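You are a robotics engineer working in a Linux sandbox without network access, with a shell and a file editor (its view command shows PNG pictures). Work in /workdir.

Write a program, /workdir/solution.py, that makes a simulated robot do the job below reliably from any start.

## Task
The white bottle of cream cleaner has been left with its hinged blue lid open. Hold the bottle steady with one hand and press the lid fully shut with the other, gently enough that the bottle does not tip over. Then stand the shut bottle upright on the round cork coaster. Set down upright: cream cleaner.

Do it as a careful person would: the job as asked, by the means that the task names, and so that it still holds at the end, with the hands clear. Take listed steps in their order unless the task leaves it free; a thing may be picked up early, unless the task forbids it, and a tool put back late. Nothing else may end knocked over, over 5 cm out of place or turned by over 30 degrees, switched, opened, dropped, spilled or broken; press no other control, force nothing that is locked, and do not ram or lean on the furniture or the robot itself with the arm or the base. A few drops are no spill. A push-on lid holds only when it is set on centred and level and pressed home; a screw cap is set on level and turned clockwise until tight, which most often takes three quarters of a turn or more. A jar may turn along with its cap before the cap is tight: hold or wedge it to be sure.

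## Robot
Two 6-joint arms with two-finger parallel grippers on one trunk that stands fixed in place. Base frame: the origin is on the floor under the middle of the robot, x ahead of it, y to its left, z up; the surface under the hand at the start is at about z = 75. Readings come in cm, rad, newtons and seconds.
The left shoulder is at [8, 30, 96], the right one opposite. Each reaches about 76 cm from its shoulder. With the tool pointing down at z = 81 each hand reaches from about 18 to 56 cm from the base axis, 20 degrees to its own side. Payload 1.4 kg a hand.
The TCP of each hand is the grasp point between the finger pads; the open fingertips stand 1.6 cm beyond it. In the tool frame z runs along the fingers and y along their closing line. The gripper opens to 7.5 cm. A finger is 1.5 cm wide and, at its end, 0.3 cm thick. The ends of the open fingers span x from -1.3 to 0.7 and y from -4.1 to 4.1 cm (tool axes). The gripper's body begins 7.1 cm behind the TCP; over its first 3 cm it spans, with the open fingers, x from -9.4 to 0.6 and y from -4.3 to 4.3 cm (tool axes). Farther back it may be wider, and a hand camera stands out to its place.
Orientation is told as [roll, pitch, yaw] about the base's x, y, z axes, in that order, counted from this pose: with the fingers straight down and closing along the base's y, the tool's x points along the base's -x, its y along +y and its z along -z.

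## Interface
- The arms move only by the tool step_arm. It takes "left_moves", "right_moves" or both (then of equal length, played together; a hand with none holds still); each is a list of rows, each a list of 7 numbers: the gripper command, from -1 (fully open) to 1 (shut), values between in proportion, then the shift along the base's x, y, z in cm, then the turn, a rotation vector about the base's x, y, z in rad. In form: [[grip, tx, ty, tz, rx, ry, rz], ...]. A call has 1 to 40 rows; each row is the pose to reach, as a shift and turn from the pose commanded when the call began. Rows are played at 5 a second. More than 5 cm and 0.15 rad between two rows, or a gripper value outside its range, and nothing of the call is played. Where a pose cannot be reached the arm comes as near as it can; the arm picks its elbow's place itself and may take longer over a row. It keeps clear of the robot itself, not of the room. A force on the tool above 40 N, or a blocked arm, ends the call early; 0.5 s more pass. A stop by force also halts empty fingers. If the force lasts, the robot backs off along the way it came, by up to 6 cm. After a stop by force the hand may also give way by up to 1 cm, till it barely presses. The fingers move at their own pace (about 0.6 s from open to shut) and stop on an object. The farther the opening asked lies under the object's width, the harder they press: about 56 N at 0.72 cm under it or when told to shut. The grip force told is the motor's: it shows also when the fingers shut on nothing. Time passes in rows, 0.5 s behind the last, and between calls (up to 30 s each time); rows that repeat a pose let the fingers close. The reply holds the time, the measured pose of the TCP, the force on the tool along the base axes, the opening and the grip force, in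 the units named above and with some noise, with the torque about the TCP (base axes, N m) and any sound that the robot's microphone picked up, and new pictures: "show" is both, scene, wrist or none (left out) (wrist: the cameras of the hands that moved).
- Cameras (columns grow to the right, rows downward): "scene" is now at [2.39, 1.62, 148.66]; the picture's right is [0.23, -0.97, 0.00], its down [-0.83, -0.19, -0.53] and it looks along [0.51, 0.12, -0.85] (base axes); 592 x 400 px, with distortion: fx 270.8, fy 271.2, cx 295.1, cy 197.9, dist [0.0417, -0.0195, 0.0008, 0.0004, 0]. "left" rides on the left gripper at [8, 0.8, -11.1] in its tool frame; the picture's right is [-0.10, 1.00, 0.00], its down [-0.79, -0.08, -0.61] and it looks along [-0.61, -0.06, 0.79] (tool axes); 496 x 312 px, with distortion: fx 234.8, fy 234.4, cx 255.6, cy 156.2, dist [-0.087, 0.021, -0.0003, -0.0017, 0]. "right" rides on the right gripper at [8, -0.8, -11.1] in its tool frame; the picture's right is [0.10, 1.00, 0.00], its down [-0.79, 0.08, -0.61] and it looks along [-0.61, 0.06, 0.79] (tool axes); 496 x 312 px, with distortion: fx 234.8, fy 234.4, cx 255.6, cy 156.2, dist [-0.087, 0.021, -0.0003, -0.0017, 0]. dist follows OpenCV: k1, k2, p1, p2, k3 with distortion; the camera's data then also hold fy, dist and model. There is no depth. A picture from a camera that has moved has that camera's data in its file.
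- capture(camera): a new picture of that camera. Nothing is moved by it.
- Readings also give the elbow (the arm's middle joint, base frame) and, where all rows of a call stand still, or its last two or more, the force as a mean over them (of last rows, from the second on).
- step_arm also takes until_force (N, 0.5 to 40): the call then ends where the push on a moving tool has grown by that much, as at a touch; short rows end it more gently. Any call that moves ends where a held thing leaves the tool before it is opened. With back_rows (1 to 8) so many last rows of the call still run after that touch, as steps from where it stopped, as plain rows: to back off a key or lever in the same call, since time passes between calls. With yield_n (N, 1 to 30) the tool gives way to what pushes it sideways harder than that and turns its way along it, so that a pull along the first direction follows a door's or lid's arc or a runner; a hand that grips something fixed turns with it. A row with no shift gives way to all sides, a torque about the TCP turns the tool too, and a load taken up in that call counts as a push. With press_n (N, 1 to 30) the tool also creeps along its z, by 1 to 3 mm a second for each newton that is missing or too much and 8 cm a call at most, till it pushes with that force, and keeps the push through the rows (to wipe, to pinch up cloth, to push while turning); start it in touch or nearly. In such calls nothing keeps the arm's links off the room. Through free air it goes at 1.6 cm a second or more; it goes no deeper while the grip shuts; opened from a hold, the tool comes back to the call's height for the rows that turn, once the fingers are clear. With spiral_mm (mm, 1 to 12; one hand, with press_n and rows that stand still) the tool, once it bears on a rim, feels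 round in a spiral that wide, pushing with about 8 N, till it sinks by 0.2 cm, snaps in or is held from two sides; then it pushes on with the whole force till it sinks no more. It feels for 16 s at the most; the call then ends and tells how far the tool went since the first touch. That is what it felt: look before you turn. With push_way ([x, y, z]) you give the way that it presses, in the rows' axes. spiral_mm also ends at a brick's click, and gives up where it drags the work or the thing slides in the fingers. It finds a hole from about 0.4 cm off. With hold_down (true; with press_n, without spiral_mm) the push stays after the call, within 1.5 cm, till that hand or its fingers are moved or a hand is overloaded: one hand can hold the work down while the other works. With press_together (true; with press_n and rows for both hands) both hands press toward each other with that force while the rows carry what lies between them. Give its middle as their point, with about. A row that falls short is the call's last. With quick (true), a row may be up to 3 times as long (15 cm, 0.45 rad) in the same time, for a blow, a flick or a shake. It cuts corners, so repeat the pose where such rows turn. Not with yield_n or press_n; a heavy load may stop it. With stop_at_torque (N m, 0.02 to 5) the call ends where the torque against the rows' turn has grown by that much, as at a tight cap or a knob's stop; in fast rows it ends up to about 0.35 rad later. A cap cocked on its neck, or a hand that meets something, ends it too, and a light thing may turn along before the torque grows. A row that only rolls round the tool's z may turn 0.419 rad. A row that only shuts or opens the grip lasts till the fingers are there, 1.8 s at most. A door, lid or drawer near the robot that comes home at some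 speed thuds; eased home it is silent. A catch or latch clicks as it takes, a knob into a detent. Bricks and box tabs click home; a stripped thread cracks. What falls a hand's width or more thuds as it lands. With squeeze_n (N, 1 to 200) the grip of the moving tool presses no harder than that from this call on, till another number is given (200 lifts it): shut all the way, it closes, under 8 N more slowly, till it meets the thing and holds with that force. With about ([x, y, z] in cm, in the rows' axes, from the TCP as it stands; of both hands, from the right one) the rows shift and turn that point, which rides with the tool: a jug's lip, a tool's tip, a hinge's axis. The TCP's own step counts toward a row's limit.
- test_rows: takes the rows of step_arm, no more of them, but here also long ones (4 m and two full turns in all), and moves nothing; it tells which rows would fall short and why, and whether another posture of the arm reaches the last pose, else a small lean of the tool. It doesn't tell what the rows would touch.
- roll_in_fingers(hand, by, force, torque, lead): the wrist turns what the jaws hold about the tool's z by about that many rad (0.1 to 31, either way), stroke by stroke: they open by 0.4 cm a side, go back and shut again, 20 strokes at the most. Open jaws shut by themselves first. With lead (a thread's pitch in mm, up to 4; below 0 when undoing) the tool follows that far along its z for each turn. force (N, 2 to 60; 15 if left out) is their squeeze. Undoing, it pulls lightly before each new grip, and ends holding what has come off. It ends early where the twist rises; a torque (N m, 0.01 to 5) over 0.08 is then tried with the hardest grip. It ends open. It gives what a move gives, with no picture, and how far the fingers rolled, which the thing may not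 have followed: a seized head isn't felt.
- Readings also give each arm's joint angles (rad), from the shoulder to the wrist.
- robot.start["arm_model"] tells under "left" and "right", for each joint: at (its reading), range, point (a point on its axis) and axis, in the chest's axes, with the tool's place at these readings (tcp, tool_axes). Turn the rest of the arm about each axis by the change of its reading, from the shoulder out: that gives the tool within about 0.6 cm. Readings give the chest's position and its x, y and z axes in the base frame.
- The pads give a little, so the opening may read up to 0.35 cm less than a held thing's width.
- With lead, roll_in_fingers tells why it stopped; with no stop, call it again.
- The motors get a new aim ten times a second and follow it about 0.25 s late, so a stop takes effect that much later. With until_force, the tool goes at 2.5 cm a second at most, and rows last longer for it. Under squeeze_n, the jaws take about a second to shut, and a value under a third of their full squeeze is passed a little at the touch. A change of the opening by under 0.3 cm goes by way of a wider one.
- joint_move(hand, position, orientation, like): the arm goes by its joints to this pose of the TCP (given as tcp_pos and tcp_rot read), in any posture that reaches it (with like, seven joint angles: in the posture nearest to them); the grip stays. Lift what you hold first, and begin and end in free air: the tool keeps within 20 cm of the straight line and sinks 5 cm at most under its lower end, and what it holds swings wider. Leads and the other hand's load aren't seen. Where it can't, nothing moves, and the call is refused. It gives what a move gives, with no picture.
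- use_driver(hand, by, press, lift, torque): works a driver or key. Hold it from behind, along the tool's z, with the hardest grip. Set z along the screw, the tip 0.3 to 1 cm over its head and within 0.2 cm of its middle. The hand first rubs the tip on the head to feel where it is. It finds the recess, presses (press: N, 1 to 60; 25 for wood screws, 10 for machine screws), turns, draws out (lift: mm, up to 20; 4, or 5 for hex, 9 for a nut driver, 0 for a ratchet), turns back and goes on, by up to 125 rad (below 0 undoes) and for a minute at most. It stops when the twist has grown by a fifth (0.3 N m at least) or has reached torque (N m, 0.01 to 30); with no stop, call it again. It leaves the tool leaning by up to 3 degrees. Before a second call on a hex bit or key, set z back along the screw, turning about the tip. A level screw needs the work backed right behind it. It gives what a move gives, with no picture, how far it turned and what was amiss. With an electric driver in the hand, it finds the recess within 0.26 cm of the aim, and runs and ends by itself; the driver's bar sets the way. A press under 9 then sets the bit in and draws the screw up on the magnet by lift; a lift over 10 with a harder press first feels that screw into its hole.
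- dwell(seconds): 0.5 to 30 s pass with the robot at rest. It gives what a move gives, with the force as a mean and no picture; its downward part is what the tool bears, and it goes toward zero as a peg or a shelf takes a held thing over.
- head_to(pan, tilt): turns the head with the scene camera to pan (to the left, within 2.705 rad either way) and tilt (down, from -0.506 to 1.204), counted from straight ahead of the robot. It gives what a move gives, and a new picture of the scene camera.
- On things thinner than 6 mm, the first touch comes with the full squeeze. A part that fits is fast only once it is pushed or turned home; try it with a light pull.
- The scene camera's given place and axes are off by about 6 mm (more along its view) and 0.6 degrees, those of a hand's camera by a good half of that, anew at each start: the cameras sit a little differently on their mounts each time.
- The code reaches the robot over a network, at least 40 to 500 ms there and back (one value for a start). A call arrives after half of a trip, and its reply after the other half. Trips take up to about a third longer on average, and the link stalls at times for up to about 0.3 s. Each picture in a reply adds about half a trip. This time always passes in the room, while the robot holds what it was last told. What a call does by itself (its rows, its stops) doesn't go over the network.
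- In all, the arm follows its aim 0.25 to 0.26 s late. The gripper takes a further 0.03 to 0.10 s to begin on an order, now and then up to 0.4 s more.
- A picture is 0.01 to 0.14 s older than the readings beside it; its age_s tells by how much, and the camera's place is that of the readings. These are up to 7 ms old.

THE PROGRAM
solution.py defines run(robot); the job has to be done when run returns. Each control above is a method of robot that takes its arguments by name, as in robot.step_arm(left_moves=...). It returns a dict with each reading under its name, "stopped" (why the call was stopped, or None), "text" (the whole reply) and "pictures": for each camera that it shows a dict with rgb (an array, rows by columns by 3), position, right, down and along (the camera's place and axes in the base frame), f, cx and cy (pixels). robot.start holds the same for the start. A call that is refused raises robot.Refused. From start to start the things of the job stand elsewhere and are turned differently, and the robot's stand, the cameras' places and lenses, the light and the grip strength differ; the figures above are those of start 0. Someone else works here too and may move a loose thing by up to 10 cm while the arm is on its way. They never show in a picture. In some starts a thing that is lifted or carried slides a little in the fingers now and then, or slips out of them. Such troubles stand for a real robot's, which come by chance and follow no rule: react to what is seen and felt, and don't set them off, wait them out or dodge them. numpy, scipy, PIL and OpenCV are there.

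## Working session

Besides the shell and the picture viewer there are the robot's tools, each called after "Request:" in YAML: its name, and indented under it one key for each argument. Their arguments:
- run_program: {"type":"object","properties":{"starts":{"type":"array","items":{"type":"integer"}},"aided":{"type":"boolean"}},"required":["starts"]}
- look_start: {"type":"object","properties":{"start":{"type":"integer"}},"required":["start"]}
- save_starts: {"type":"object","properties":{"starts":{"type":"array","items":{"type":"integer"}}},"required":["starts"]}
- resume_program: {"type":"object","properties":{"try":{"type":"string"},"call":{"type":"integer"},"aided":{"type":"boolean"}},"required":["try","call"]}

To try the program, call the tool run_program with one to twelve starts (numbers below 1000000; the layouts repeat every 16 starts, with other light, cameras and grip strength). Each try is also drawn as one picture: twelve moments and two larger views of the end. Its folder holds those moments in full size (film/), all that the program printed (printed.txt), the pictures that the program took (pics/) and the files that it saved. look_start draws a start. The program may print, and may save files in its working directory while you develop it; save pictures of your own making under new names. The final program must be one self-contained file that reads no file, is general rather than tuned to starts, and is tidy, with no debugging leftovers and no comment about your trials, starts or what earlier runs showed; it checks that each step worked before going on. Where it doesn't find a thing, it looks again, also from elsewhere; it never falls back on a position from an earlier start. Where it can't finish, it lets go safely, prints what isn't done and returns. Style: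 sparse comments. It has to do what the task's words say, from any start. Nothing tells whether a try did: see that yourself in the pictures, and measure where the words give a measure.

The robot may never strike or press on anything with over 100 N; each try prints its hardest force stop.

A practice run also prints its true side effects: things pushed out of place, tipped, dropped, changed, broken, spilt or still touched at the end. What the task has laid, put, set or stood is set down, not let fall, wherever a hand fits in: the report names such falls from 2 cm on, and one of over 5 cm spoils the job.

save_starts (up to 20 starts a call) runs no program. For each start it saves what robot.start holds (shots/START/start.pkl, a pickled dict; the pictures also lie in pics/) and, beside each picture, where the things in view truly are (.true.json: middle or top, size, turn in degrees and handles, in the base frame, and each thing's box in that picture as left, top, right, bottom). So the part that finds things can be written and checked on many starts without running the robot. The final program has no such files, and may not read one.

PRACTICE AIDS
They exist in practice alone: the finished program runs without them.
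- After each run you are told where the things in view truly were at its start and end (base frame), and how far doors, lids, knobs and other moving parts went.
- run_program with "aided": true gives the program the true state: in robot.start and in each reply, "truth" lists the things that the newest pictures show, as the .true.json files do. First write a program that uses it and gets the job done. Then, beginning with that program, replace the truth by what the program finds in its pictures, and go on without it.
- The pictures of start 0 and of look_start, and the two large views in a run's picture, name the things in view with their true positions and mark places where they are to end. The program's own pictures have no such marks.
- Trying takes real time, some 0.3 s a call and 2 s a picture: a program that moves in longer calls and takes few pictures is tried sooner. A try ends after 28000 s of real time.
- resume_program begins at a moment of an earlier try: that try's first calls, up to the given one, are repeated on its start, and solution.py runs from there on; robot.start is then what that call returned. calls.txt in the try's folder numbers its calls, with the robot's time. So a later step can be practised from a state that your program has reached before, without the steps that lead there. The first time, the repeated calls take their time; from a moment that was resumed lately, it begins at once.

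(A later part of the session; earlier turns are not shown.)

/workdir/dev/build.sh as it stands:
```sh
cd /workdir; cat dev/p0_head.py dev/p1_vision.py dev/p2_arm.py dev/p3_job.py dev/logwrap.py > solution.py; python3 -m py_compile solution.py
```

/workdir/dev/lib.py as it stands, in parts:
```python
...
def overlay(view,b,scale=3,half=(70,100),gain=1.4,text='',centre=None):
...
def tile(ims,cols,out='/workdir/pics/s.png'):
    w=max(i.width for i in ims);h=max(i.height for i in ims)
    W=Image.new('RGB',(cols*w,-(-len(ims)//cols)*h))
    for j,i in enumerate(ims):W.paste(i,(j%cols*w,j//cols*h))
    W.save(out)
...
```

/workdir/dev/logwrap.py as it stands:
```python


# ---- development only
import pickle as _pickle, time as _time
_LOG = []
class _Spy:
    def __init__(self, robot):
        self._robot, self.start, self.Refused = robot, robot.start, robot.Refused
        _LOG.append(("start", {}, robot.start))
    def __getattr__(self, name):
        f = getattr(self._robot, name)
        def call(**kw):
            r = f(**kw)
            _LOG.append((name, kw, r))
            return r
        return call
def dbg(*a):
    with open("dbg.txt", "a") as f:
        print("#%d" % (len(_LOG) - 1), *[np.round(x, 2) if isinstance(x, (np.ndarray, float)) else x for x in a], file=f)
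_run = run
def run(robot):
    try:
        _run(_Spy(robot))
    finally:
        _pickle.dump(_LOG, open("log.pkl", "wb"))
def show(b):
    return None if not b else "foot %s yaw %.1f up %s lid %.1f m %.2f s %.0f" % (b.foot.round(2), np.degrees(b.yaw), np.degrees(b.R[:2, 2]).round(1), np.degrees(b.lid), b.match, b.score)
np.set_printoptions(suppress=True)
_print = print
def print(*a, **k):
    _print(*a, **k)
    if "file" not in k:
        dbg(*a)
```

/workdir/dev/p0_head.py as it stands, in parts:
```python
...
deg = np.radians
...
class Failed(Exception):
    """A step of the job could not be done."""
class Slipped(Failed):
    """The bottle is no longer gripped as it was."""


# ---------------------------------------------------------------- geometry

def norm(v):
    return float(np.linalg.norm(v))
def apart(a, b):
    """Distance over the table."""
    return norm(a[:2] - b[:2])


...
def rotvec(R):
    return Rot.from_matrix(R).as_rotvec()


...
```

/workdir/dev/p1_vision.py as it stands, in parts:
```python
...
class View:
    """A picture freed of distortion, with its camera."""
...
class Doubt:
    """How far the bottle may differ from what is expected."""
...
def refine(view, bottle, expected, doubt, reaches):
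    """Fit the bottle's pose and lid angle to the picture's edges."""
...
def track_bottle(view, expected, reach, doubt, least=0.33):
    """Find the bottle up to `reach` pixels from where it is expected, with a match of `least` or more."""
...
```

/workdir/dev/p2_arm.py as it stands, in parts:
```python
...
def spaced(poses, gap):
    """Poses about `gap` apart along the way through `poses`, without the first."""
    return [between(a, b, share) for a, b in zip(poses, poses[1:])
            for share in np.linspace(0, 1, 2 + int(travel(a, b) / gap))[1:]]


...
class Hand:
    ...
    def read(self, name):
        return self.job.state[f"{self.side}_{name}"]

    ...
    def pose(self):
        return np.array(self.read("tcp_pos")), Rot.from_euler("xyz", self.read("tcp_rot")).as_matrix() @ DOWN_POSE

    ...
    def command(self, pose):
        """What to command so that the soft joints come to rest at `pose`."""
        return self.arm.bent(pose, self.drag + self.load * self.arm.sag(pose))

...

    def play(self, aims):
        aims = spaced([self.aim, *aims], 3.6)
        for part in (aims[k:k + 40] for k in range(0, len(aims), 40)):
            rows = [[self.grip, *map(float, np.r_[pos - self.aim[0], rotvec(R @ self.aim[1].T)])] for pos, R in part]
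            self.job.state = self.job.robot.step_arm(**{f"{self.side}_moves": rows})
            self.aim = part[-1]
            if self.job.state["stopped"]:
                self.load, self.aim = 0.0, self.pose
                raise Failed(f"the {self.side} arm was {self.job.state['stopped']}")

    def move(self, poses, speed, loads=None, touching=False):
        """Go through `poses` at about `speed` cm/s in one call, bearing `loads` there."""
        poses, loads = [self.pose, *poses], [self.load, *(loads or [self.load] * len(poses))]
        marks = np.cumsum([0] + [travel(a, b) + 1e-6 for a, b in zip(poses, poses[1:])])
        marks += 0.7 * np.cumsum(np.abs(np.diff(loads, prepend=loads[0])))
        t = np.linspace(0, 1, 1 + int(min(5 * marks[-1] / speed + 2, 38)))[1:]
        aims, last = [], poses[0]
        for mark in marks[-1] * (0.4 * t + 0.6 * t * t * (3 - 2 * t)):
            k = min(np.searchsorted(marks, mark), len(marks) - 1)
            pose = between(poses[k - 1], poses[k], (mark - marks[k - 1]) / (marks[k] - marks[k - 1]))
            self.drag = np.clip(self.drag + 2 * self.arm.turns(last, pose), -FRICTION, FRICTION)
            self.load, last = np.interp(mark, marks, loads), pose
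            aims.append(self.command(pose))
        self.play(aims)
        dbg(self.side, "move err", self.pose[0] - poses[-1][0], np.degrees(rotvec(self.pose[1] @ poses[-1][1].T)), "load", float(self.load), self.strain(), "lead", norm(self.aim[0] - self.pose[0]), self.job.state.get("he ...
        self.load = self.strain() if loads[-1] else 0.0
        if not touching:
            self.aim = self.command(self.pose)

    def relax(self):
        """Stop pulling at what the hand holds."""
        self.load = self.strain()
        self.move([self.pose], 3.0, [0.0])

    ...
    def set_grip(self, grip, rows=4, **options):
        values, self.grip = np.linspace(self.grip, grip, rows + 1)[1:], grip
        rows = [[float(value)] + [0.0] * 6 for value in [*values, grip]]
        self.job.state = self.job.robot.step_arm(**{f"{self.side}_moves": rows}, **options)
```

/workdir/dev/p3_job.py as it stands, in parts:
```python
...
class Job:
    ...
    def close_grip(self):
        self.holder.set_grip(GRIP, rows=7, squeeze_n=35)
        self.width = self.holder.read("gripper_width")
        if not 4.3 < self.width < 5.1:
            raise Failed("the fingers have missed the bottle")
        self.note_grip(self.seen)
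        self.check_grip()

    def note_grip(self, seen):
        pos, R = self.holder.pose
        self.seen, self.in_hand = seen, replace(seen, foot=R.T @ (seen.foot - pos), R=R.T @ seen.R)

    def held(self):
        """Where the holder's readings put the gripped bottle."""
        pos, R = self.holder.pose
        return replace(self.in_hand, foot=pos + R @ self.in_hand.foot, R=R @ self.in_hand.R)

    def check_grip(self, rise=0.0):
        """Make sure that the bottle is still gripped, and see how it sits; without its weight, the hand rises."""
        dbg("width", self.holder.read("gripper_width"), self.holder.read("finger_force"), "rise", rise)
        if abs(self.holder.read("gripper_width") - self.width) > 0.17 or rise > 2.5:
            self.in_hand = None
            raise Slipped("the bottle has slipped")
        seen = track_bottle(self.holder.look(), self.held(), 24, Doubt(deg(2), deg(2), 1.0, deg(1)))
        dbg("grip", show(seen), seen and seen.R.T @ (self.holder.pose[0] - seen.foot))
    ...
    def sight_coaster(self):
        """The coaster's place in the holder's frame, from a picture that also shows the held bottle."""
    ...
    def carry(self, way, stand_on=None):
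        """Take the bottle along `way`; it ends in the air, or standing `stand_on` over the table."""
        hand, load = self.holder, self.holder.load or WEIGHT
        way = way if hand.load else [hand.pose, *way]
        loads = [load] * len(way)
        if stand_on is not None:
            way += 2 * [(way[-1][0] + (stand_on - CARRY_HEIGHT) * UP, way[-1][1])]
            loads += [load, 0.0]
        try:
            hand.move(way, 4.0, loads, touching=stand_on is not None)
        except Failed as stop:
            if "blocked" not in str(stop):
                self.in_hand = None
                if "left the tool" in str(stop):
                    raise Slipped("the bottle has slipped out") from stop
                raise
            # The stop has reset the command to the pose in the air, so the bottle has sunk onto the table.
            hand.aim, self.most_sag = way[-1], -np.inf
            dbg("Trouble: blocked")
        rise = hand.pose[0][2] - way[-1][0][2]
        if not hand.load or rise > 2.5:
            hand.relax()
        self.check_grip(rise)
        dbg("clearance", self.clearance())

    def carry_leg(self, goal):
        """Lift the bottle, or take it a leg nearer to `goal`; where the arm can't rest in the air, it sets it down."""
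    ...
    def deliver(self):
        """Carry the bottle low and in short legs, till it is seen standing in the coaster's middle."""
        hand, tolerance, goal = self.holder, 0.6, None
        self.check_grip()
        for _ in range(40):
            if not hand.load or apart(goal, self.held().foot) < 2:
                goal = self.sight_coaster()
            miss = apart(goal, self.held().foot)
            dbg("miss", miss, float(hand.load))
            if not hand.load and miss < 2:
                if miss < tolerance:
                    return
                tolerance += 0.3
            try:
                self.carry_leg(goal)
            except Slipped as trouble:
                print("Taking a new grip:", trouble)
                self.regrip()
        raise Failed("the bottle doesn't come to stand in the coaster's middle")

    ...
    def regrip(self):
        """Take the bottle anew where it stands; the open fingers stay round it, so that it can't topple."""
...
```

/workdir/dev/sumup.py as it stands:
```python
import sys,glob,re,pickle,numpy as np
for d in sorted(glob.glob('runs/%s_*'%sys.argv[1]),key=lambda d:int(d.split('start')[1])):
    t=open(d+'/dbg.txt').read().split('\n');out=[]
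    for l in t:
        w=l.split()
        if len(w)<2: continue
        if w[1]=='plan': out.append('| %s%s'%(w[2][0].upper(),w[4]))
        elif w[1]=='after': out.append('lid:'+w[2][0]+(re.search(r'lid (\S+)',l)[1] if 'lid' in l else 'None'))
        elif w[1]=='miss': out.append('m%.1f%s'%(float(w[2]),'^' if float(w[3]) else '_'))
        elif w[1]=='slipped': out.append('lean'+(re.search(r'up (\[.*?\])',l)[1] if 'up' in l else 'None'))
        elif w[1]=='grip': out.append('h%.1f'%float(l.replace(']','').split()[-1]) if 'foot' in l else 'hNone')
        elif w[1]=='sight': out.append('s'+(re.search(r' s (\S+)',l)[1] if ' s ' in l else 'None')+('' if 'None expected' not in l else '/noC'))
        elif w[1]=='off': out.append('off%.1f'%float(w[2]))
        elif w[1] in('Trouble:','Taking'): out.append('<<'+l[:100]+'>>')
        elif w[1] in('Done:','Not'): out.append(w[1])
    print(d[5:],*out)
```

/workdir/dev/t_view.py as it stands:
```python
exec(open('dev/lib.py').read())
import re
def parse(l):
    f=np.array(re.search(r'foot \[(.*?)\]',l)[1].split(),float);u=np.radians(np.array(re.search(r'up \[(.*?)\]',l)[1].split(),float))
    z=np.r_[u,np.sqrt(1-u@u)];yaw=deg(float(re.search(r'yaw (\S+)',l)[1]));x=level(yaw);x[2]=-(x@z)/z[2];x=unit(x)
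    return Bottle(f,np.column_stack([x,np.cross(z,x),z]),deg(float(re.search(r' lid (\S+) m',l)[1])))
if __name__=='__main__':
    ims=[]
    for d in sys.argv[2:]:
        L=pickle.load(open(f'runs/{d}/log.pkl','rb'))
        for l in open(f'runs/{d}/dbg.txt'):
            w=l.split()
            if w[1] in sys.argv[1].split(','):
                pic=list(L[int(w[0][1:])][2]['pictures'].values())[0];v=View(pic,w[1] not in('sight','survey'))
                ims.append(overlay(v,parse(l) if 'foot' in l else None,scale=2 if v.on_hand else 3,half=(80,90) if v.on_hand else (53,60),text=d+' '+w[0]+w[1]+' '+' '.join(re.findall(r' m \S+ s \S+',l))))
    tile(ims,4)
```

View /workdir/pics/s.png

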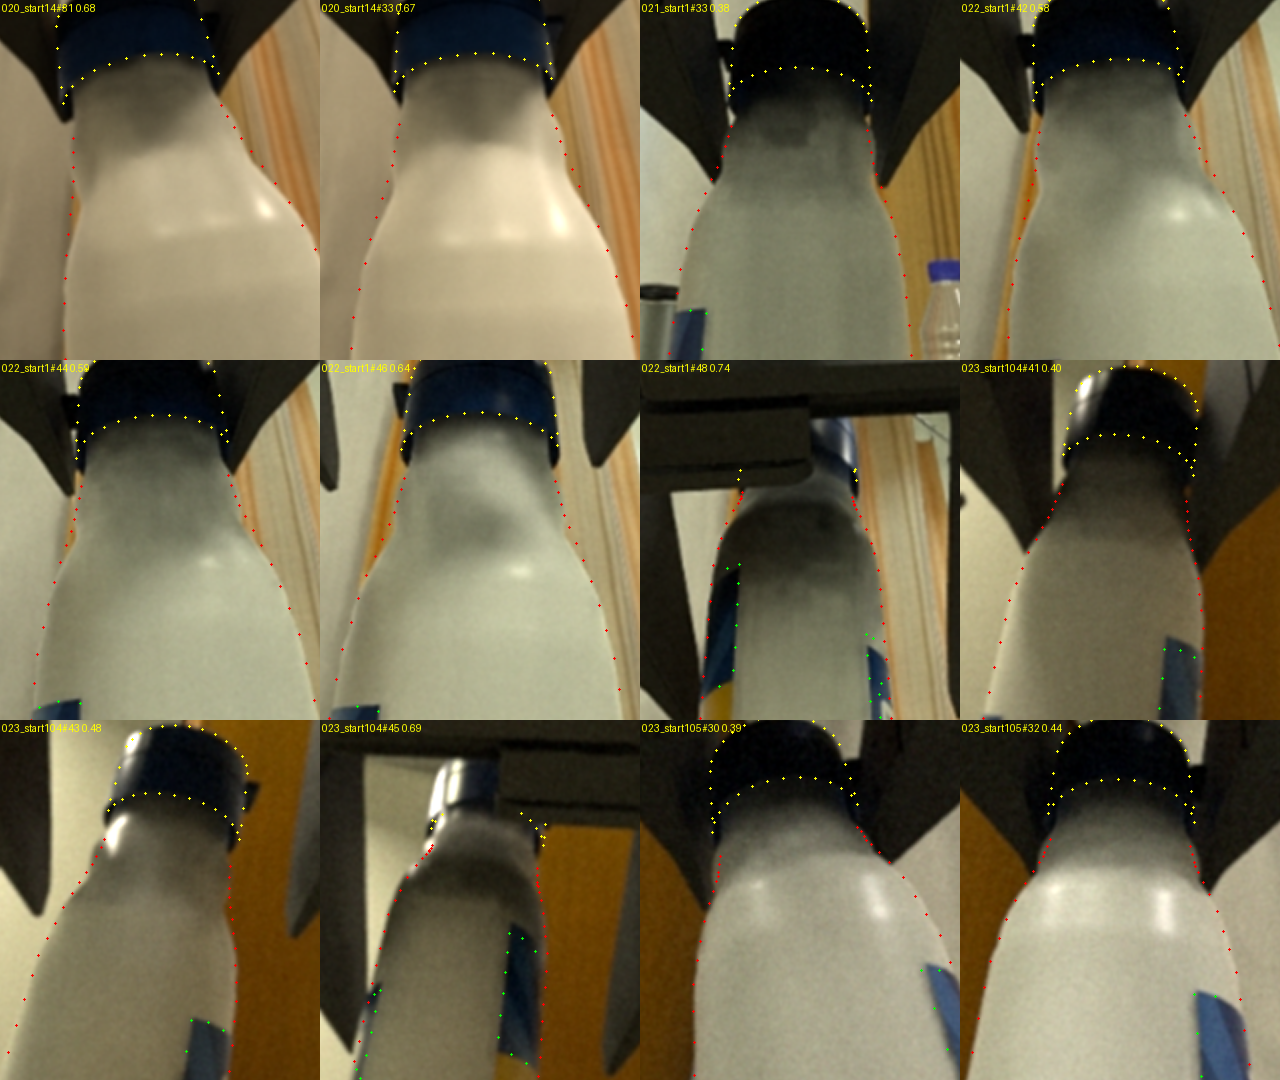

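```bash
cd /workdir && python - <<'EOF'
import sys; sys.path.insert(0,'dev')
from t_view import *
d='runs/021_start24';L=pickle.load(open(f'{d}/log.pkl','rb'));ims=[]
for l in open(f'{d}/dbg.txt'):
    if l.startswith(('#31','#32','#33','#30')): print(l[:200].rstrip())
    if l.startswith('#33 released'):
        v=View(list(L[33][2]['pictures'].values())[0],True);b=parse(l)
        print(b.R.T@(v.eye-b.foot))
        n=track_bottle(v,b,20,Doubt(deg(3),deg(3),.7,deg(1)),0);print(show(n))
        n2=refine(v,b,b,Doubt(deg(3),deg(3),.7,deg(1)),(3,2,2));print(show(n2))
        ims=[overlay(v,x,scale=2,half=(150,150)) for x in (b,n)]
tile(ims,2)
EOF
```

```text
#30 right move err [0.72 0.49 3.06] [ 1.85 -4.76  1.54] load 6.6 3.19 lead 1.61 None
#31 Trouble: the right arm was stopped in row 5 (right hand): the held thing left the tool; the commanded pose is now the measured one
#33 released foot [53.08 -5.8  81.53] yaw 81.4 up [-0.9 -1.3] lid -0.0 m 0.64 s 31 [-0.94 -1.32]
[-13.24967384  -0.72593904   6.81217701]
foot [52.81 -6.93 80.14] yaw 84.7 up [-0.6  2.3] lid 0.0 m 0.07 s -5
foot [52.92 -6.33 81.24] yaw 83.8 up [-0.6  0.2] lid 0.0 m 0.11 s -13
```

View /workdir/pics/s.png

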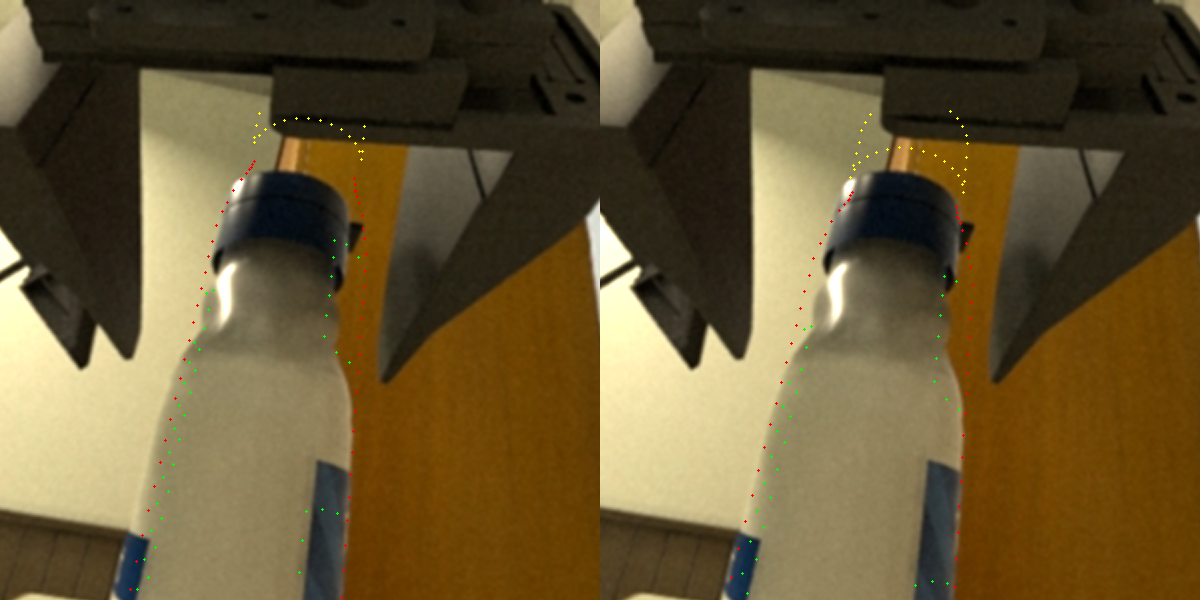

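```bash
cd /workdir && python - <<'EOF'
p='dev/p0_head.py';s=open(p).read()
s=s.replace('''    """The bottle is no longer gripped as it was."""
''','''    """The bottle is no longer gripped as it was."""


class Blocked(Failed):
    """An arm has stayed too far from its command."""
''')
open(p,'w').write(s)
p='dev/p2_arm.py';s=open(p).read()
old=s[s.index("    def play(self, aims):"):s.index("    def move(self")]
new='''    def send(self, rows, **options):
        self.job.state = self.job.robot.step_arm(**{f"{self.side}_moves": rows}, **options)
        stop = self.job.state["stopped"]
        if stop:
            self.load, self.aim = 0.0, self.pose
            kind = Slipped if "left the tool" in stop else Blocked if "blocked" in stop else Failed
            raise kind(f"the {self.side} arm was {stop}")

    def play(self, aims):
        aims = spaced([self.aim, *aims], 3.6)
        for part in (aims[k:k + 40] for k in range(0, len(aims), 40)):
            (here, here_R), self.aim = self.aim, part[-1]
            self.send([[self.grip, *map(float, np.r_[pos - here, rotvec(R @ here_R.T)])] for pos, R in part])

'''
s=s.replace(old,new)
s=s.replace('''        rows = [[float(value)] + [0.0] * 6 for value in [*values, grip]]
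        self.job.state = self.job.robot.step_arm(**{f"{self.side}_moves": rows}, **options)
''','''        self.send([[float(value)] + [0.0] * 6 for value in [*values, grip]], **options)
''')
# keep the aim unchanged if the call is refused
s=s.replace('''            (here, here_R), self.aim = self.aim, part[-1]
            self.send([[self.grip, *map(float, np.r_[pos - here, rotvec(R @ here_R.T)])] for pos, R in part])
''','''            here, here_R = self.aim
            self.send([[self.grip, *map(float, np.r_[pos - here, rotvec(R @ here_R.T)])] for pos, R in part])
            self.aim = part[-1]
''')
open(p,'w').write(s)
p='dev/p3_job.py';s=open(p).read()
old=s[s.index("        try:\n            hand.move(way, 4.0"):s.index("        self.check_grip(rise)\n")]
new='''        gripped, self.in_hand = self.in_hand, None
        try:
            hand.move(way, 4.0, loads, touching=stand_on is not None)
        except Blocked:
            # The stop has reset the command to the pose in the air, so the bottle has sunk onto the table.
            hand.aim, self.most_sag = way[-1], -np.inf
            dbg("Trouble: blocked")
        rise = hand.pose[0][2] - way[-1][0][2]
        if not hand.load or rise > 2.5:
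            hand.relax()
        self.in_hand = gripped
'''
s=s.replace(old,new)
old=s[s.index("        self.check_grip()\n        for _ in range(40):"):s.index("        raise Failed(\"the bottle doesn't come to stand")]
new='''        self.check_grip()
        for _ in range(40):
            try:
                if self.in_hand is None:
                    self.regrip()
                if not hand.load or apart(goal, self.held().foot) < 2:
                    goal = self.sight_coaster()
                miss = apart(goal, self.held().foot)
                dbg("miss", miss, float(hand.load))
                if not hand.load and miss < 2:
                    if miss < tolerance:
                        return
                    tolerance += 0.3
                self.carry_leg(goal)
            except Slipped as trouble:
                print("Taking a new grip:", trouble)
                self.in_hand = None
'''
s=s.replace(old,new)
open(p,'w').write(s)
EOF
sh dev/build.sh; python - <<'EOF'
import pickle,glob
for d in glob.glob('/workdir/runs/0[12]*'):
    try: L=pickle.load(open(d+'/log.pkl','rb'))
    except: continue
    for n,kw,r in L:
        if isinstance(r,dict) and r.get('stopped'): print(d[-12:],type(r['stopped']).__name__,r['stopped'][:150])
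EOF
```

```text
s/019_start9 str stopped in row 15 (right hand): the held thing left the tool; the commanded pose is now the measured one
/019_start14 str stopped in row 15 (left hand): the held thing left the tool; the commanded pose is now the measured one
/021_start24 str stopped in row 5 (right hand): the held thing left the tool; the commanded pose is now the measured one
/020_start14 str stopped in row 17 (left hand): the held thing left the tool; the commanded pose is now the measured one
```

Request:
run_program:
  starts: [98,107,110,111,108,99]

```text
start 98: the program ran to its end; ended at 120 s after 64 calls; force stops 0; side effects: none; picture: runs/024_start98/film.png
truly, at the start (base frame, cm): cream cleaner middle [49.3, -1.3, 85.3], turned -13.0 degrees; cream cleaner flip lid middle [49.8, 0.7, 97.7], turned to 80.0 degrees (shut 0.0, open 150.0); coaster top [44.9, 25.8, 75.6], turned -25.0 degrees; coaster middle [44.9, 25.8, 75.3], turned -25.0 degrees; mug middle [56.5, -30.0, 79.7], turned -125.0 degrees; sundries drawer middle [44.7, -35.2, 63.8], slid to 0.0 (shut 0.0, open 31.0); cutlery drawer middle [44.7, 23.5, 63.8], slid to 0.0 (shut 0.0, open 31.0); tea bag middle [57.5, -46.5, 76.1]; saucer middle [57.5, -46.5, 76.0], turned -90.0 degrees; sugar bowl lid middle [57.0, -63.5, 82.6], turned -90.0 degrees; sugar bowl middle [57.0, -63.5, 78.2], turned -90.0 degrees; white tray middle [72.6, 47.9, 75.8], turned -87.0 degrees; face cloth middle [72.4, 49.3, 76.4], its own corners [[58.9, 44.6, 77.3], [59.1, 53.7, 77.3], [85.3, 53.6, 77.0], [85.0, 44.4, 76.7]], 36% lying open; kettle lid middle [79.1, 19.7, 92.5], turned -13.0 degrees; kettle base middle [78.9, 19.8, 76.1], turned -13.0 degrees; steel kettle middle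 [81.6, 19.2, 85.2], turned -13.0 degrees
truly, at the end (base frame, cm): cream cleaner middle [44.2, 25.2, 85.8], turned -25.0 degrees; cream cleaner flip lid middle [44.2, 25.2, 96.6], turned to -0.0 degrees (shut 0.0, open 150.0); coaster middle [45.1, 25.8, 75.3], turned -25.0 degrees; mug middle [56.5, -30.0, 79.7], turned -125.0 degrees; tea bag middle [57.5, -46.5, 76.1]; saucer middle [57.5, -46.5, 76.0], turned -90.0 degrees; sundries drawer middle [44.7, -35.2, 63.8], slid to 0.0 (shut 0.0, open 31.0); cutlery drawer middle [44.7, 23.5, 63.8], slid to 0.0 (shut 0.0, open 31.0); sugar bowl lid middle [57.0, -63.5, 82.6], turned -90.0 degrees; sugar bowl middle [57.0, -63.5, 78.2], turned -90.0 degrees
truly, parts that move: cream cleaner flip lid turns from 0 (shut) to 150 (open) degrees: 80 at the start, -0 to 80 on the way, -0 at the end; sundries drawer slides from 0 (shut) to 310 (open) mm: 0 at the start, 0 to 0 on the way, 0 at the end; cutlery drawer slides from 0 (shut) to 310 (open) mm: 0 at the start, 0 to 0 on the way, 0 at the end; kettle switch turns from 0 (shut) to 14 (open) degrees: 0 at the start, 0 to 0 on the way, 0 at the end
Done: the lid is shut and the bottle stands on the coaster.

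start 107: the program ran to its end; ended at 107 s after 53 calls; force stops 0; side effects: none; picture: runs/024_start107/film.png
truly, at the start (base frame, cm): cream cleaner middle [50.9, -3.2, 85.3], turned -29.0 degrees; cream cleaner flip lid middle [51.9, -1.4, 97.7], turned to 80.0 degrees (shut 0.0, open 150.0); coaster top [45.2, 16.1, 75.6], turned 5.0 degrees; coaster middle [45.2, 16.1, 75.3], turned 5.0 degrees; mug middle [61.5, -30.0, 79.7], turned -125.0 degrees; sundries drawer middle [49.7, -35.2, 63.8], slid to 0.0 (shut 0.0, open 31.0); cutlery drawer middle [49.7, 23.5, 63.8], slid to 0.0 (shut 0.0, open 31.0); saucer middle [62.5, -46.5, 76.0], turned -90.0 degrees; sugar bowl lid middle [62.0, -63.5, 82.6], turned -90.0 degrees; sugar bowl middle [62.0, -63.5, 78.2], turned -90.0 degrees; white tray middle [77.6, 47.9, 75.8], turned -87.0 degrees; face cloth middle [77.4, 49.3, 76.4], its own corners [[63.9, 44.6, 77.3], [64.1, 53.7, 77.3], [90.3, 53.6, 77.0], [90.0, 44.4, 76.7]], 36% lying open
truly, at the end (base frame, cm): cream cleaner middle [44.5, 16.1, 85.8], turned -30.0 degrees; cream cleaner flip lid middle [44.5, 16.0, 96.6], turned to -0.0 degrees (shut 0.0, open 150.0); coaster middle [45.3, 16.1, 75.3], turned 5.0 degrees; mug middle [61.5, -30.0, 79.7], turned -125.0 degrees; tea bag middle [62.5, -46.5, 76.1]; cutlery drawer middle [49.7, 23.5, 63.8], slid to 0.0 (shut 0.0, open 31.0); saucer middle [62.5, -46.5, 76.0], turned -90.0 degrees; sundries drawer middle [49.7, -35.2, 63.8], slid to 0.0 (shut 0.0, open 31.0); sugar bowl lid middle [62.0, -63.5, 82.6], turned -90.0 degrees
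truly, parts that move: cream cleaner flip lid turns from 0 (shut) to 150 (open) degrees: 80 at the start, -0 to 80.5 on the way, -0 at the end; sundries drawer slides from 0 (shut) to 310 (open) mm: 0 at the start, 0 to 0 on the way, 0 at the end; cutlery drawer slides from 0 (shut) to 310 (open) mm: 0 at the start, 0 to 0 on the way, 0 at the end; kettle switch turns from 0 (shut) to 14 (open) degrees: 0 at the start, 0 to 0 on the way, 0 at the end
Done: the lid is shut and the bottle stands on the coaster.

start 110: the program ran to its end; ended at 122 s after 61 calls; force stops 0; side effects: none; picture: runs/024_start110/film.png
truly, at the start (base frame, cm): cream cleaner middle [52.5, -5.8, 85.3], turned -11.0 degrees; cream cleaner flip lid middle [52.9, -3.8, 97.7], turned to 80.0 degrees (shut 0.0, open 150.0); coaster top [51.5, 20.2, 75.6], turned 63.0 degrees; coaster middle [51.5, 20.2, 75.3], turned 63.0 degrees; mug middle [66.5, -35.0, 79.7], turned -125.0 degrees; sundries drawer middle [54.7, -40.2, 63.8], slid to 0.0 (shut 0.0, open 31.0); cutlery drawer middle [54.7, 18.5, 63.8], slid to 0.0 (shut 0.0, open 31.0); tea bag middle [67.5, -51.5, 76.1]; saucer middle [67.5, -51.5, 76.0], turned -90.0 degrees
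truly, at the end (base frame, cm): cream cleaner middle [50.7, 20.4, 85.8], turned -21.0 degrees; cream cleaner flip lid middle [50.7, 20.3, 96.6], turned to -0.0 degrees (shut 0.0, open 150.0); coaster middle [51.7, 20.2, 75.3], turned 63.0 degrees; mug middle [66.5, -35.0, 79.7], turned -125.0 degrees; sundries drawer middle [54.7, -40.2, 63.8], slid to 0.0 (shut 0.0, open 31.0); cutlery drawer middle [54.7, 18.5, 63.8], slid to 0.0 (shut 0.0, open 31.0); tea bag middle [67.5, -51.5, 76.1]; saucer middle [67.5, -51.5, 76.0], turned -90.0 degrees
truly, parts that move: cream cleaner flip lid turns from 0 (shut) to 150 (open) degrees: 80 at the start, -0 to 80 on the way, -0 at the end; sundries drawer slides from 0 (shut) to 310 (open) mm: 0 at the start, 0 to 0 on the way, 0 at the end; cutlery drawer slides from 0 (shut) to 310 (open) mm: 0 at the start, 0 to 0 on the way, 0 at the end
Done: the lid is shut and the bottle stands on the coaster.

start 111: the program ran to its end; ended at 142 s after 82 calls; force stops 0; side effects: none; picture: runs/024_start111/film.png
truly, at the start (base frame, cm): cream cleaner middle [41.2, -10.8, 85.3], turned -174.0 degrees; cream cleaner flip lid middle [41.4, -12.8, 97.7], turned to 80.0 degrees (shut 0.0, open 150.0); coaster top [44.2, 19.8, 75.6], turned -152.0 degrees; coaster middle [44.2, 19.8, 75.3], turned -152.0 degrees; mug middle [61.5, -35.0, 79.7], turned -125.0 degrees; sundries drawer middle [49.7, -40.2, 63.8], slid to 0.0 (shut 0.0, open 31.0); cutlery drawer middle [49.7, 18.5, 63.8], slid to 0.0 (shut 0.0, open 31.0); tea bag middle [62.5, -51.5, 76.1]; saucer middle [62.5, -51.5, 76.0], turned -90.0 degrees; white tray middle [77.6, 42.9, 75.8], turned -87.0 degrees; face cloth middle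 [77.4, 44.3, 76.4], its own corners [[63.9, 39.6, 77.3], [64.1, 48.7, 77.3], [90.3, 48.6, 77.0], [90.0, 39.4, 76.7]], 36% lying open; sugar bowl lid middle [62.0, -68.5, 82.6], turned -90.0 degrees
truly, at the end (base frame, cm): cream cleaner middle [43.9, 19.7, 85.8], turned 154.0 degrees; cream cleaner flip lid middle [43.9, 19.7, 96.6], turned to -0.0 degrees (shut 0.0, open 150.0); coaster middle [44.3, 19.8, 75.3], turned -152.0 degrees; mug middle [61.5, -35.0, 79.7], turned -125.0 degrees; sundries drawer middle [49.7, -40.2, 63.8], slid to 0.0 (shut 0.0, open 31.0); tea bag middle [62.5, -51.5, 76.1]; cutlery drawer middle [49.7, 18.5, 63.8], slid to 0.0 (shut 0.0, open 31.0); saucer middle [62.5, -51.5, 76.0], turned -90.0 degrees
truly, parts that move: cream cleaner flip lid turns from 0 (shut) to 150 (open) degrees: 80 at the start, -0 to 80 on the way, -0 at the end; sundries drawer slides from 0 (shut) to 310 (open) mm: 0 at the start, 0 to 0 on the way, 0 at the end; cutlery drawer slides from 0 (shut) to 310 (open) mm: 0 at the start, 0 to 0 on the way, 0 at the end
Done: the lid is shut and the bottle stands on the coaster.

start 108: the program ran to its end; ended at 106 s after 51 calls; force stops 0; side effects: none; picture: runs/024_start108/film.png
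truly, at the start (base frame, cm): cream cleaner middle [55.2, -6.3, 85.3], turned 25.0 degrees; cream cleaner flip lid middle [54.4, -4.5, 97.7], turned to 80.0 degrees (shut 0.0, open 150.0); coaster top [69.3, 3.0, 75.6], turned -137.0 degrees; mug middle [47.0, -40.0, 79.7], turned -170.0 degrees; sundries drawer middle [35.0, -35.3, 63.8], slid to 0.0 (shut 0.0, open 31.0); tea bag middle [36.1, -52.3, 76.1]; saucer middle [36.1, -52.3, 76.0], turned -135.0 degrees; sugar bowl lid middle [23.7, -64.0, 82.6], turned -135.0 degrees; water bottle middle [76.7, -39.8, 85.4], turned 117.0 degrees; bottle cap middle [76.7, -39.8, 95.5], turned 117.0 degrees; sugar bowl middle [23.7, -64.0, 78.2], turned -135.0 degrees; coaster middle [69.3, 3.0, 75.3], turned -137.0 degrees
truly, at the end (base frame, cm): cream cleaner middle [69.9, 2.9, 85.8], turned 28.0 degrees; cream cleaner flip lid middle [69.9, 2.8, 96.6], turned to -0.0 degrees (shut 0.0, open 150.0); coaster top [69.5, 3.0, 75.6], turned -137.0 degrees; mug middle [47.0, -40.0, 79.7], turned -170.0 degrees; tea bag middle [36.1, -52.3, 76.1]; saucer middle [36.1, -52.3, 76.0], turned -135.0 degrees; sundries drawer middle [35.0, -35.3, 63.8], slid to 0.0 (shut 0.0, open 31.0); sugar bowl lid middle [23.7, -64.0, 82.6], turned -135.0 degrees; sugar bowl middle [23.7, -64.0, 78.2], turned -135.0 degrees; bottle cap middle [76.7, -39.8, 95.5], turned 117.0 degrees; water bottle middle [76.7, -39.8, 85.4], turned 117.0 degrees
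truly, parts that move: cream cleaner flip lid turns from 0 (shut) to 150 (open) degrees: 80 at the start, -0 to 80 on the way, -0 at the end; sundries drawer slides from 0 (shut) to 310 (open) mm: 0 at the start, 0 to 0 on the way, 0 at the end; cutlery drawer slides from 0 (shut) to 310 (open) mm: 0 at the start, 0 to 0 on the way, 0 at the end
Done: the lid is shut and the bottle stands on the coaster.

start 99: the program ran to its end; ended at 171 s after 99 calls; force stops 0; side effects: none; picture: runs/024_start99/film.png
truly, at the start (base frame, cm): cream cleaner middle [47.5, -11.1, 85.3], turned -77.0 degrees; cream cleaner flip lid middle [49.5, -10.6, 97.7], turned to 80.0 degrees (shut 0.0, open 150.0); coaster top [47.7, 4.5, 75.6], turned -80.0 degrees; coaster middle [47.7, 4.5, 75.3], turned -80.0 degrees; mug middle [66.5, -40.0, 79.7], turned -125.0 degrees; sundries drawer middle [54.7, -45.2, 63.8], slid to 0.0 (shut 0.0, open 31.0); cutlery drawer middle [54.7, 13.5, 63.8], slid to 0.0 (shut 0.0, open 31.0); tea bag middle [67.5, -56.5, 76.1]; saucer middle [67.5, -56.5, 76.0], turned -90.0 degrees
truly, at the end (base frame, cm): cream cleaner middle [47.1, 4.3, 85.8], turned -74.0 degrees; cream cleaner flip lid middle [47.0, 4.3, 96.6], turned to -0.0 degrees (shut 0.0, open 150.0); coaster top [47.9, 4.3, 75.6], turned -80.0 degrees; mug middle [66.5, -40.0, 79.7], turned -125.0 degrees; coaster middle [47.9, 4.3, 75.3], turned -80.0 degrees; sundries drawer middle [54.7, -45.2, 63.8], slid to 0.0 (shut 0.0, open 31.0)
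truly, parts that move: cream cleaner flip lid turns from 0 (shut) to 150 (open) degrees: 80 at the start, -0 to 80 on the way, -0 at the end; sundries drawer slides from 0 (shut) to 310 (open) mm: 0 at the start, 0 to 0 on the way, 0 at the end; cutlery drawer slides from 0 (shut) to 310 (open) mm: 0 at the start, 0 to 0 on the way, 0 at the end
Done: the lid is shut and the bottle stands on the coaster.
```

```bash
cd /workdir && python dev/sumup.py 024; sed -n '/after/,$p' runs/024_start99/dbg.txt | grep -v "width\|carry plan" | cut -c1-160
```

```text
024_start98 off27.1 | L0 h12.3 h12.3 lid:T-2.6 h12.3 s4/noC m27.2_ h12.2 s17/noC m21.6_ h12.3 s41/noC m15.9_ h12.2 s31/noC m10.3_ h12.2 s43/noC m4.7_ h12.2 m4.1^ h12.2 s52 m0.5^ h12.3 s53 m0.7_ h12.3 s51 m1.1^ h12.3 s50 m0.4_ off1.0 Done:
024_start99 off15.6 | L0 h12.2 h12.1 lid:T-2.0 h12.2 s62 m15.7_ h12.2 s62 m10.8_ h12.2 m10.7^ h12.2 m5.2^ h12.2 s64 m0.3^ h12.2 s66 m1.0_ h12.2 s60 m0.6^ h12.2 s62 m1.3_ h12.2 s60 m0.9^ h12.2 s65 m1.3_ h12.2 s64 m1.0^ h12.2 s65 m1.2_ off1.6 | L0 h12.1 h12.1 s69 m1.0_ h12.1 s65 m0.9^ h12.1 s62 m1.0_ h12.6 s55 m1.0^ h12.5 s64 m0.6_ off0.7 Done:
024_start107 off20.2 | L0 h12.6 h12.6 lid:T-2.7 h12.6 s52/noC m20.3_ h12.5 s34/noC m15.1_ h12.5 s39/noC m10.2_ h12.8 s49/noC m5.3_ h12.7 s50 m0.6_ h12.8 s48 m0.3_ off0.7 Done:
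024_start108 off16.8 | R0 h12.6 h12.6 lid:T7.5 h12.6 s47 m17.2_ h12.6 s54 m12.9_ h12.6 s57 m11.2_ h12.7 s42 m7.1_ h12.6 s44 m4.2_ h12.7 s45 m0.1_ off0.5 Done:
024_start110 off25.8 | L0 h12.1 h12.1 lid:T-3.0 h12.1 sNone/noC m25.7_ h12.1 s17/noC m20.2_ h12.1 s37/noC m15.6_ h12.1 s36/noC m9.6_ h12.1 s41/noC m4.4_ h12.1 s42 m1.0_ h12.1 s41 m0.6_ off0.8 Done:
024_start111 off30.7 | L1 h11.1 h11.1 lid:T0.0 h11.1 s25/noC m30.7_ h11.1 m30.7^ h11.0 m25.5^ h11.6 m20.3^ h11.5 s6 m15.2_ h11.6 s23/noC m10.4_ h11.5 s39/noC m5.5_ h11.5 s44/noC m2.7_ h11.6 s47 m0.2_ off1.8 | L1 h11.6 h11.6 s44 m1.6_ h11.6 s44 m0.5_ off0.5 Done:
#26 after True foot [ 48.67 -11.04  76.09] yaw -75.4 up [-1.  -0.4] lid -2.0 m 0.81 s 30
#27 right move err [-0.05 -0.1   0.18] [-0.52 -0.52 -0.24] load 0.0 -0.26 lead 0.46 None
#28 grip foot [ 47.36 -12.17  75.36] yaw -76.7 up [2.3 1.1] lid 0.0 m 0.77 s 32 [ 0.15 -0.2  12.18]
#29 sight foot [ 47.36 -10.91  73.75] yaw -76.1 up [ 1.3 -0.8] lid -0.1 m 0.61 s 62 [46.82  4.73 75.6 ] expected [ 46.44 -11.24  75.  ]
#29 miss 15.65 0.0
#30 left move err [-0.28  0.14 -0.35] [ 0.25  0.3  -0.17] load 0.0 -0.01 lead 0.38 None
#31 left move err [-0.05  0.01 -0.01] [-0.22 -0.23 -0.02] load 0.0 -0.54 lead 0.73 None
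#32 grip foot [46.84 -7.29 75.23] yaw -76.8 up [1.8 1. ] lid 0.0 m 0.76 s 34 [ 0.16 -0.18 12.18]
#32 clearance -0.37
#33 sight foot [46.43 -6.14 74.17] yaw -76.3 up [ 0.8 -1. ] lid -0.1 m 0.60 s 62 [46.76  4.68 75.6 ] expected [46.84 -6.02 75.  ]
#33 miss 10.83 0.0
#34 left move err [-0.01 -0.03 -0.69] [ 0.26  0.37 -0.15] load 6.6 6.66 lead 7.18 None
#35 grip foot [46.78 -7.18 77.39] yaw -76.6 up [2.  0.6] lid 0.0 m 0.74 s 34 [ 0.16 -0.2  12.19]
#35 clearance 1.75
#35 miss 10.73 6.66
#36 left move err [-0.19  0.1  -0.33] [0.51 0.9  0.61] load 6.66 7.3 lead 5.41 None
#37 grip foot [46.61 -1.65 77.81] yaw -75.9 up [2.5 0.8] lid 0.0 m 0.74 s 34 [ 0.15 -0.2  12.15]
#37 clearance 2.16
#37 miss 5.22 7.3
#38 left move err [ 0.08 -0.04  0.29] [-0.13 -0.36 -0.16] load 7.3 7.24 lead 4.53 None
#39 grip foot [47.31  3.47 78.36] yaw -76.2 up [1.3 1.1] lid 0.0 m 0.74 s 33 [ 0.15 -0.2  12.16]
#39 clearance 2.75
#40 sight foot [47.    4.45 76.94] yaw -76.1 up [ 0.4 -0.2] lid -0.0 m 0.64 s 64 [46.77  4.61 75.6 ] expected [46.9   4.61 77.25]
#40 miss 0.28 7.24
#41 left move err [-0.45  0.17 -0.49] [ 0.5   1.09 -0.13] load 0.0 1.01 lead 0.24 None
#42 left move err [-0.05  0.05 -0.03] [ 0.01 -0.34 -0.27] load 0.0 -0.1 lead 0.59 None
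#43 grip foot [46.41  3.96 75.64] yaw -76.6 up [2.4 0.4] lid 0.0 m 0.74 s 34 [ 0.14 -0.2  12.21]
#43 clearance -0.02
#44 sight foot [45.93  4.87 75.15] yaw -75.9 up [ 0.6 -0.6] lid -0.1 m 0.62 s 66 [46.86  4.54 75.6 ] expected [46.1   4.94 75.6 ]
#44 miss 0.98 0.0
#45 left move err [-0.25  0.01 -0.28] [ 0.16  1.11 -0.14] load 6.6 7.34 lead 4.57 None
#46 grip foot [45.92  3.99 77.85] yaw -76.6 up [2.7 0.9] lid 0.0 m 0.74 s 35 [ 0.15 -0.19 12.18]
#46 clearance 2.19
#47 sight foot [46.38  4.95 75.41] yaw -76.0 up [ 1.8 -0.3] lid 0.1 m 0.61 s 60 [46.87  4.59 75.6 ] expected [45.44  4.9  76.69]
#47 miss 0.61 7.34
#48 left move err [-0.18  0.22 -0.5 ] [0.74 1.1  0.93] load 0.0 1.04 lead 0.33 None
#49 left move err [-0.01  0.01 -0.04] [ 0.02 -0.06  0.05] load 0.0 -0.08 lead 0.68 None
#50 grip foot [46.02  4.02 75.63] yaw -75.7 up [2.7 0.2] lid 0.0 m 0.74 s 35 [ 0.15 -0.22 12.2 ]
#50 clearance -0.05
#51 sight foot [45.72  5.08 75.04] yaw -74.7 up [ 0.8 -0.7] lid -0.1 m 0.63 s 62 [46.93  4.54 75.6 ] expected [46.48  4.98 75.6 ]
#51 miss 1.31 0.0
#52 left move err [ 0.07  0.1  -0.48] [0.34 0.69 0.45] load 6.6 7.08 lead 4.7 None
#53 grip foot [45.95  4.18 77.63] yaw -75.3 up [2.3 0.7] lid 0.0 m 0.74 s 36 [ 0.15 -0.21 12.19]
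#53 clearance 1.99
#54 sight foot [46.17  5.16 75.47] yaw -75.1 up [ 1.5 -0.5] lid 0.0 m 0.63 s 60 [46.87  4.55 75.6 ] expected [45.65  5.24 76.49]
#54 miss 0.95 7.08
#55 left move err [-0.35  0.06 -0.51] [0.69 1.32 0.55] load 0.0 1.12 lead 0.17 None
#56 left move err [-0.06 -0.02 -0.03] [ 0.   -0.3   0.13] load 0.0 -0.42 lead 0.67 None
#57 grip foot [45.99  3.71 75.66] yaw -74.5 up [2.6 0.4] lid 0.0 m 0.74 s 35 [ 0.13 -0.18 12.19]
#57 clearance -0.01
#58 sight foot [45.6   4.82 75.2 ] yaw -72.9 up [ 0.6 -0.6] lid -0.0 m 0.60 s 65 [46.87  4.55 75.6 ] expected [46.21  4.7  75.6 ]
#58 miss 1.31 0.0
#59 left move err [-0.03  0.09 -0.19] [ 0.47  0.79 -0.01] load 6.6 7.98 lead 4.55 None
#60 grip foot [45.85  3.91 77.9 ] yaw -74.3 up [2.3 0.6] lid 0.0 m 0.75 s 36 [ 0.13 -0.23 12.19]
#60 clearance 2.26
#61 sight foot [46.02  4.93 75.96] yaw -74.4 up [ 1.2 -0.4] lid 0.0 m 0.63 s 64 [46.95  4.51 75.6 ] expected [45.45  5.01 76.76]
#61 miss 1.02 7.98
#62 left move err [-0.39  0.2  -0.54] [0.54 1.5  0.47] load 0.0 0.97 lead 0.18 None
#63 left move err [-0.04 -0.03 -0.02] [-0.15 -0.22 -0.02] load 0.0 -0.53 lead 0.65 None
#64 grip foot [46.    3.73 75.63] yaw -74.0 up [3.  0.6] lid 0.0 m 0.75 s 36 [ 0.12 -0.16 12.2 ]
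#64 clearance -0.06
#65 sight foot [45.77  4.8  74.89] yaw -72.7 up [ 1.  -0.3] lid -0.0 m 0.63 s 65 [46.9   4.45 75.6 ] expected [46.16  4.76 75.6 ]
#65 miss 1.19 0.0
#67 released foot [46.04  3.8  75.55] yaw -74.0 up [2.1 0.1] lid 0.0 m 0.82 s 51
#68 left move err [-0.16  0.07 -0.44] [0.63 1.24 0.86] load 0.0 0.97 lead 1.03 None
#69 left move err [-0.01  0.12  0.01] [0.28 0.02 0.11] load 0.0 0.03 lead 0.37 None
#70 survey foot [45.81  4.79 74.77] yaw -72.9 up [ 0.3 -0.4] lid -5.7 m 0.90 s 104 None
#70 off 1.55 [-1.53  0.24 -0.23]
#70 plan left 1 0
#71 left move err [ 0.09 -0.03 -0.04] [-0.08  0.14  0.33] load 0.0 -0.23 lead 0.18 None
#72 first foot [45.99  3.66 75.29] yaw -74.1 up [ 2.2 -0.6] lid 0.0 m 0.70 s 58
#73 left move err [-0.29  0.   -0.14] [ 0.18  0.66 -0.41] load 0.0 0.88 lead 0.45 None
#74 at 8 foot [45.86  3.77 75.47] yaw -73.9 up [ 2.4 -0.4] lid 0.0 m 0.78 s 59 miss [ 0.12 -0.22 -0.3 ] 0.85
#75 left move err [0.25 0.04 0.27] [ 0.06 -0.74  0.15] load 0.0 0.02 lead 0.43 None
#76 at 0.0 foot [45.99  3.76 75.59] yaw -73.7 up [2.2 0. ] lid 0.0 m 0.74 s 48 miss [0.07 0.15 0.16] 0.7
#78 grip foot [46.06  3.7  75.66] yaw -73.5 up [2.8 0.9] lid 0.0 m 0.76 s 34 [ 0.31 -0.22 12.12]
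#79 grip foot [46.07  3.67 75.67] yaw -73.4 up [2.8 1. ] lid 0.0 m 0.80 s 35 [ 0.31 -0.22 12.11]
#80 sight foot [45.96  4.82 74.57] yaw -73.0 up [ 1.4 -0.3] lid -0.1 m 0.62 s 69 [46.91  4.48 75.6 ] expected [45.1   4.59 75.6 ]
#80 miss 0.99 0.0
#81 left move err [ 0.07 -0.09 -0.31] [-0.24  0.58 -0.23] load 6.6 6.45 lead 5.55 None
#82 grip foot [46.02  3.54 77.39] yaw -73.5 up [ 2.8 -0. ] lid 0.0 m 0.78 s 35 [ 0.28 -0.21 12.14]
#82 clearance 2.13
#83 sight foot [46.13  4.81 75.64] yaw -72.9 up [ 1.5 -1.5] lid 0.0 m 0.62 s 65 [46.98  4.46 75.6 ] expected [45.92  4.68 76.63]
#83 miss 0.92 6.45
#84 left move err [-0.3   0.11 -0.16] [0.6  0.07 0.3 ] load 0.0 0.53 lead 0.51 None
#85 left move err [-0.05 -0.05  0.  ] [ 0.01 -0.21 -0.09] load 0.0 -0.16 lead 0.7 None
#86 grip foot [46.56  3.37 75.66] yaw -73.3 up [ 1.9 -0.4] lid 0.0 m 0.81 s 35 [ 0.32 -0.22 12.14]
#86 clearance 0.41
#87 sight foot [45.96  4.48 75.33] yaw -72.7 up [ 0.4 -1.5] lid -0.1 m 0.60 s 62 [46.95  4.51 75.6 ] expected [46.67  4.64 75.6 ]
#87 miss 1.0 0.0
#88 left move err [0.1  0.17 0.03] [ 0.07 -0.21  0.12] load 6.6 6.66 lead 5.34 None
#89 grip foot [46.99  3.   77.25] yaw -73.1 up [0.7 2.5] lid 0.0 m 0.71 s 28 [ 0.31 -0.24 12.63]
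#89 clearance 1.84
#90 sight foot [46.38  3.65 76.43] yaw -73.3 up [-0.6  3.3] lid -0.1 m 0.55 s 55 [47.05  4.41 75.6 ] expected [46.38  4.1  76.34]
#90 miss 1.02 6.66
#91 left move err [-0.42  0.07 -0.34] [0.59 1.04 0.26] load 0.0 0.94 lead 0.55 None
#92 left move err [-0.15 -0.09 -0.03] [-0.27 -0.26 -0.14] load 0.0 -0.79 lead 0.76 None
#93 grip foot [46.97  3.65 75.55] yaw -73.7 up [2.6 0.7] lid 0.0 m 0.78 s 33 [ 0.38 -0.22 12.52]
#93 clearance 0.28
#94 sight foot [46.45  4.53 75.2 ] yaw -73.1 up [0.5 0.2] lid -0.1 m 0.58 s 64 [47.01  4.5  75.6 ] expected [46.36  4.3  75.6 ]
#94 miss 0.56 0.0
#96 released foot [46.98  3.59 75.56] yaw -73.9 up [2.  0.3] lid 0.0 m 0.79 s 46
#97 left move err [ 0.17 -0.1   0.41] [ 0.13 -0.06  0.13] load 0.0 0.19 lead 0.35 None
#98 left move err [ 0.    0.15 -0.07] [ 0.08 -0.09  0.08] load 0.0 -0.22 lead 0.35 None
#99 survey foot [46.66  4.53 74.85] yaw -73.2 up [ 0.2 -0.4] lid -5.7 m 0.90 s 108 [46.96  4.5  75.6 ]
#99 off 0.72 [-0.72 -0.   -0.15]
#99 Done: the lid is shut and the bottle stands on the coaster.
```

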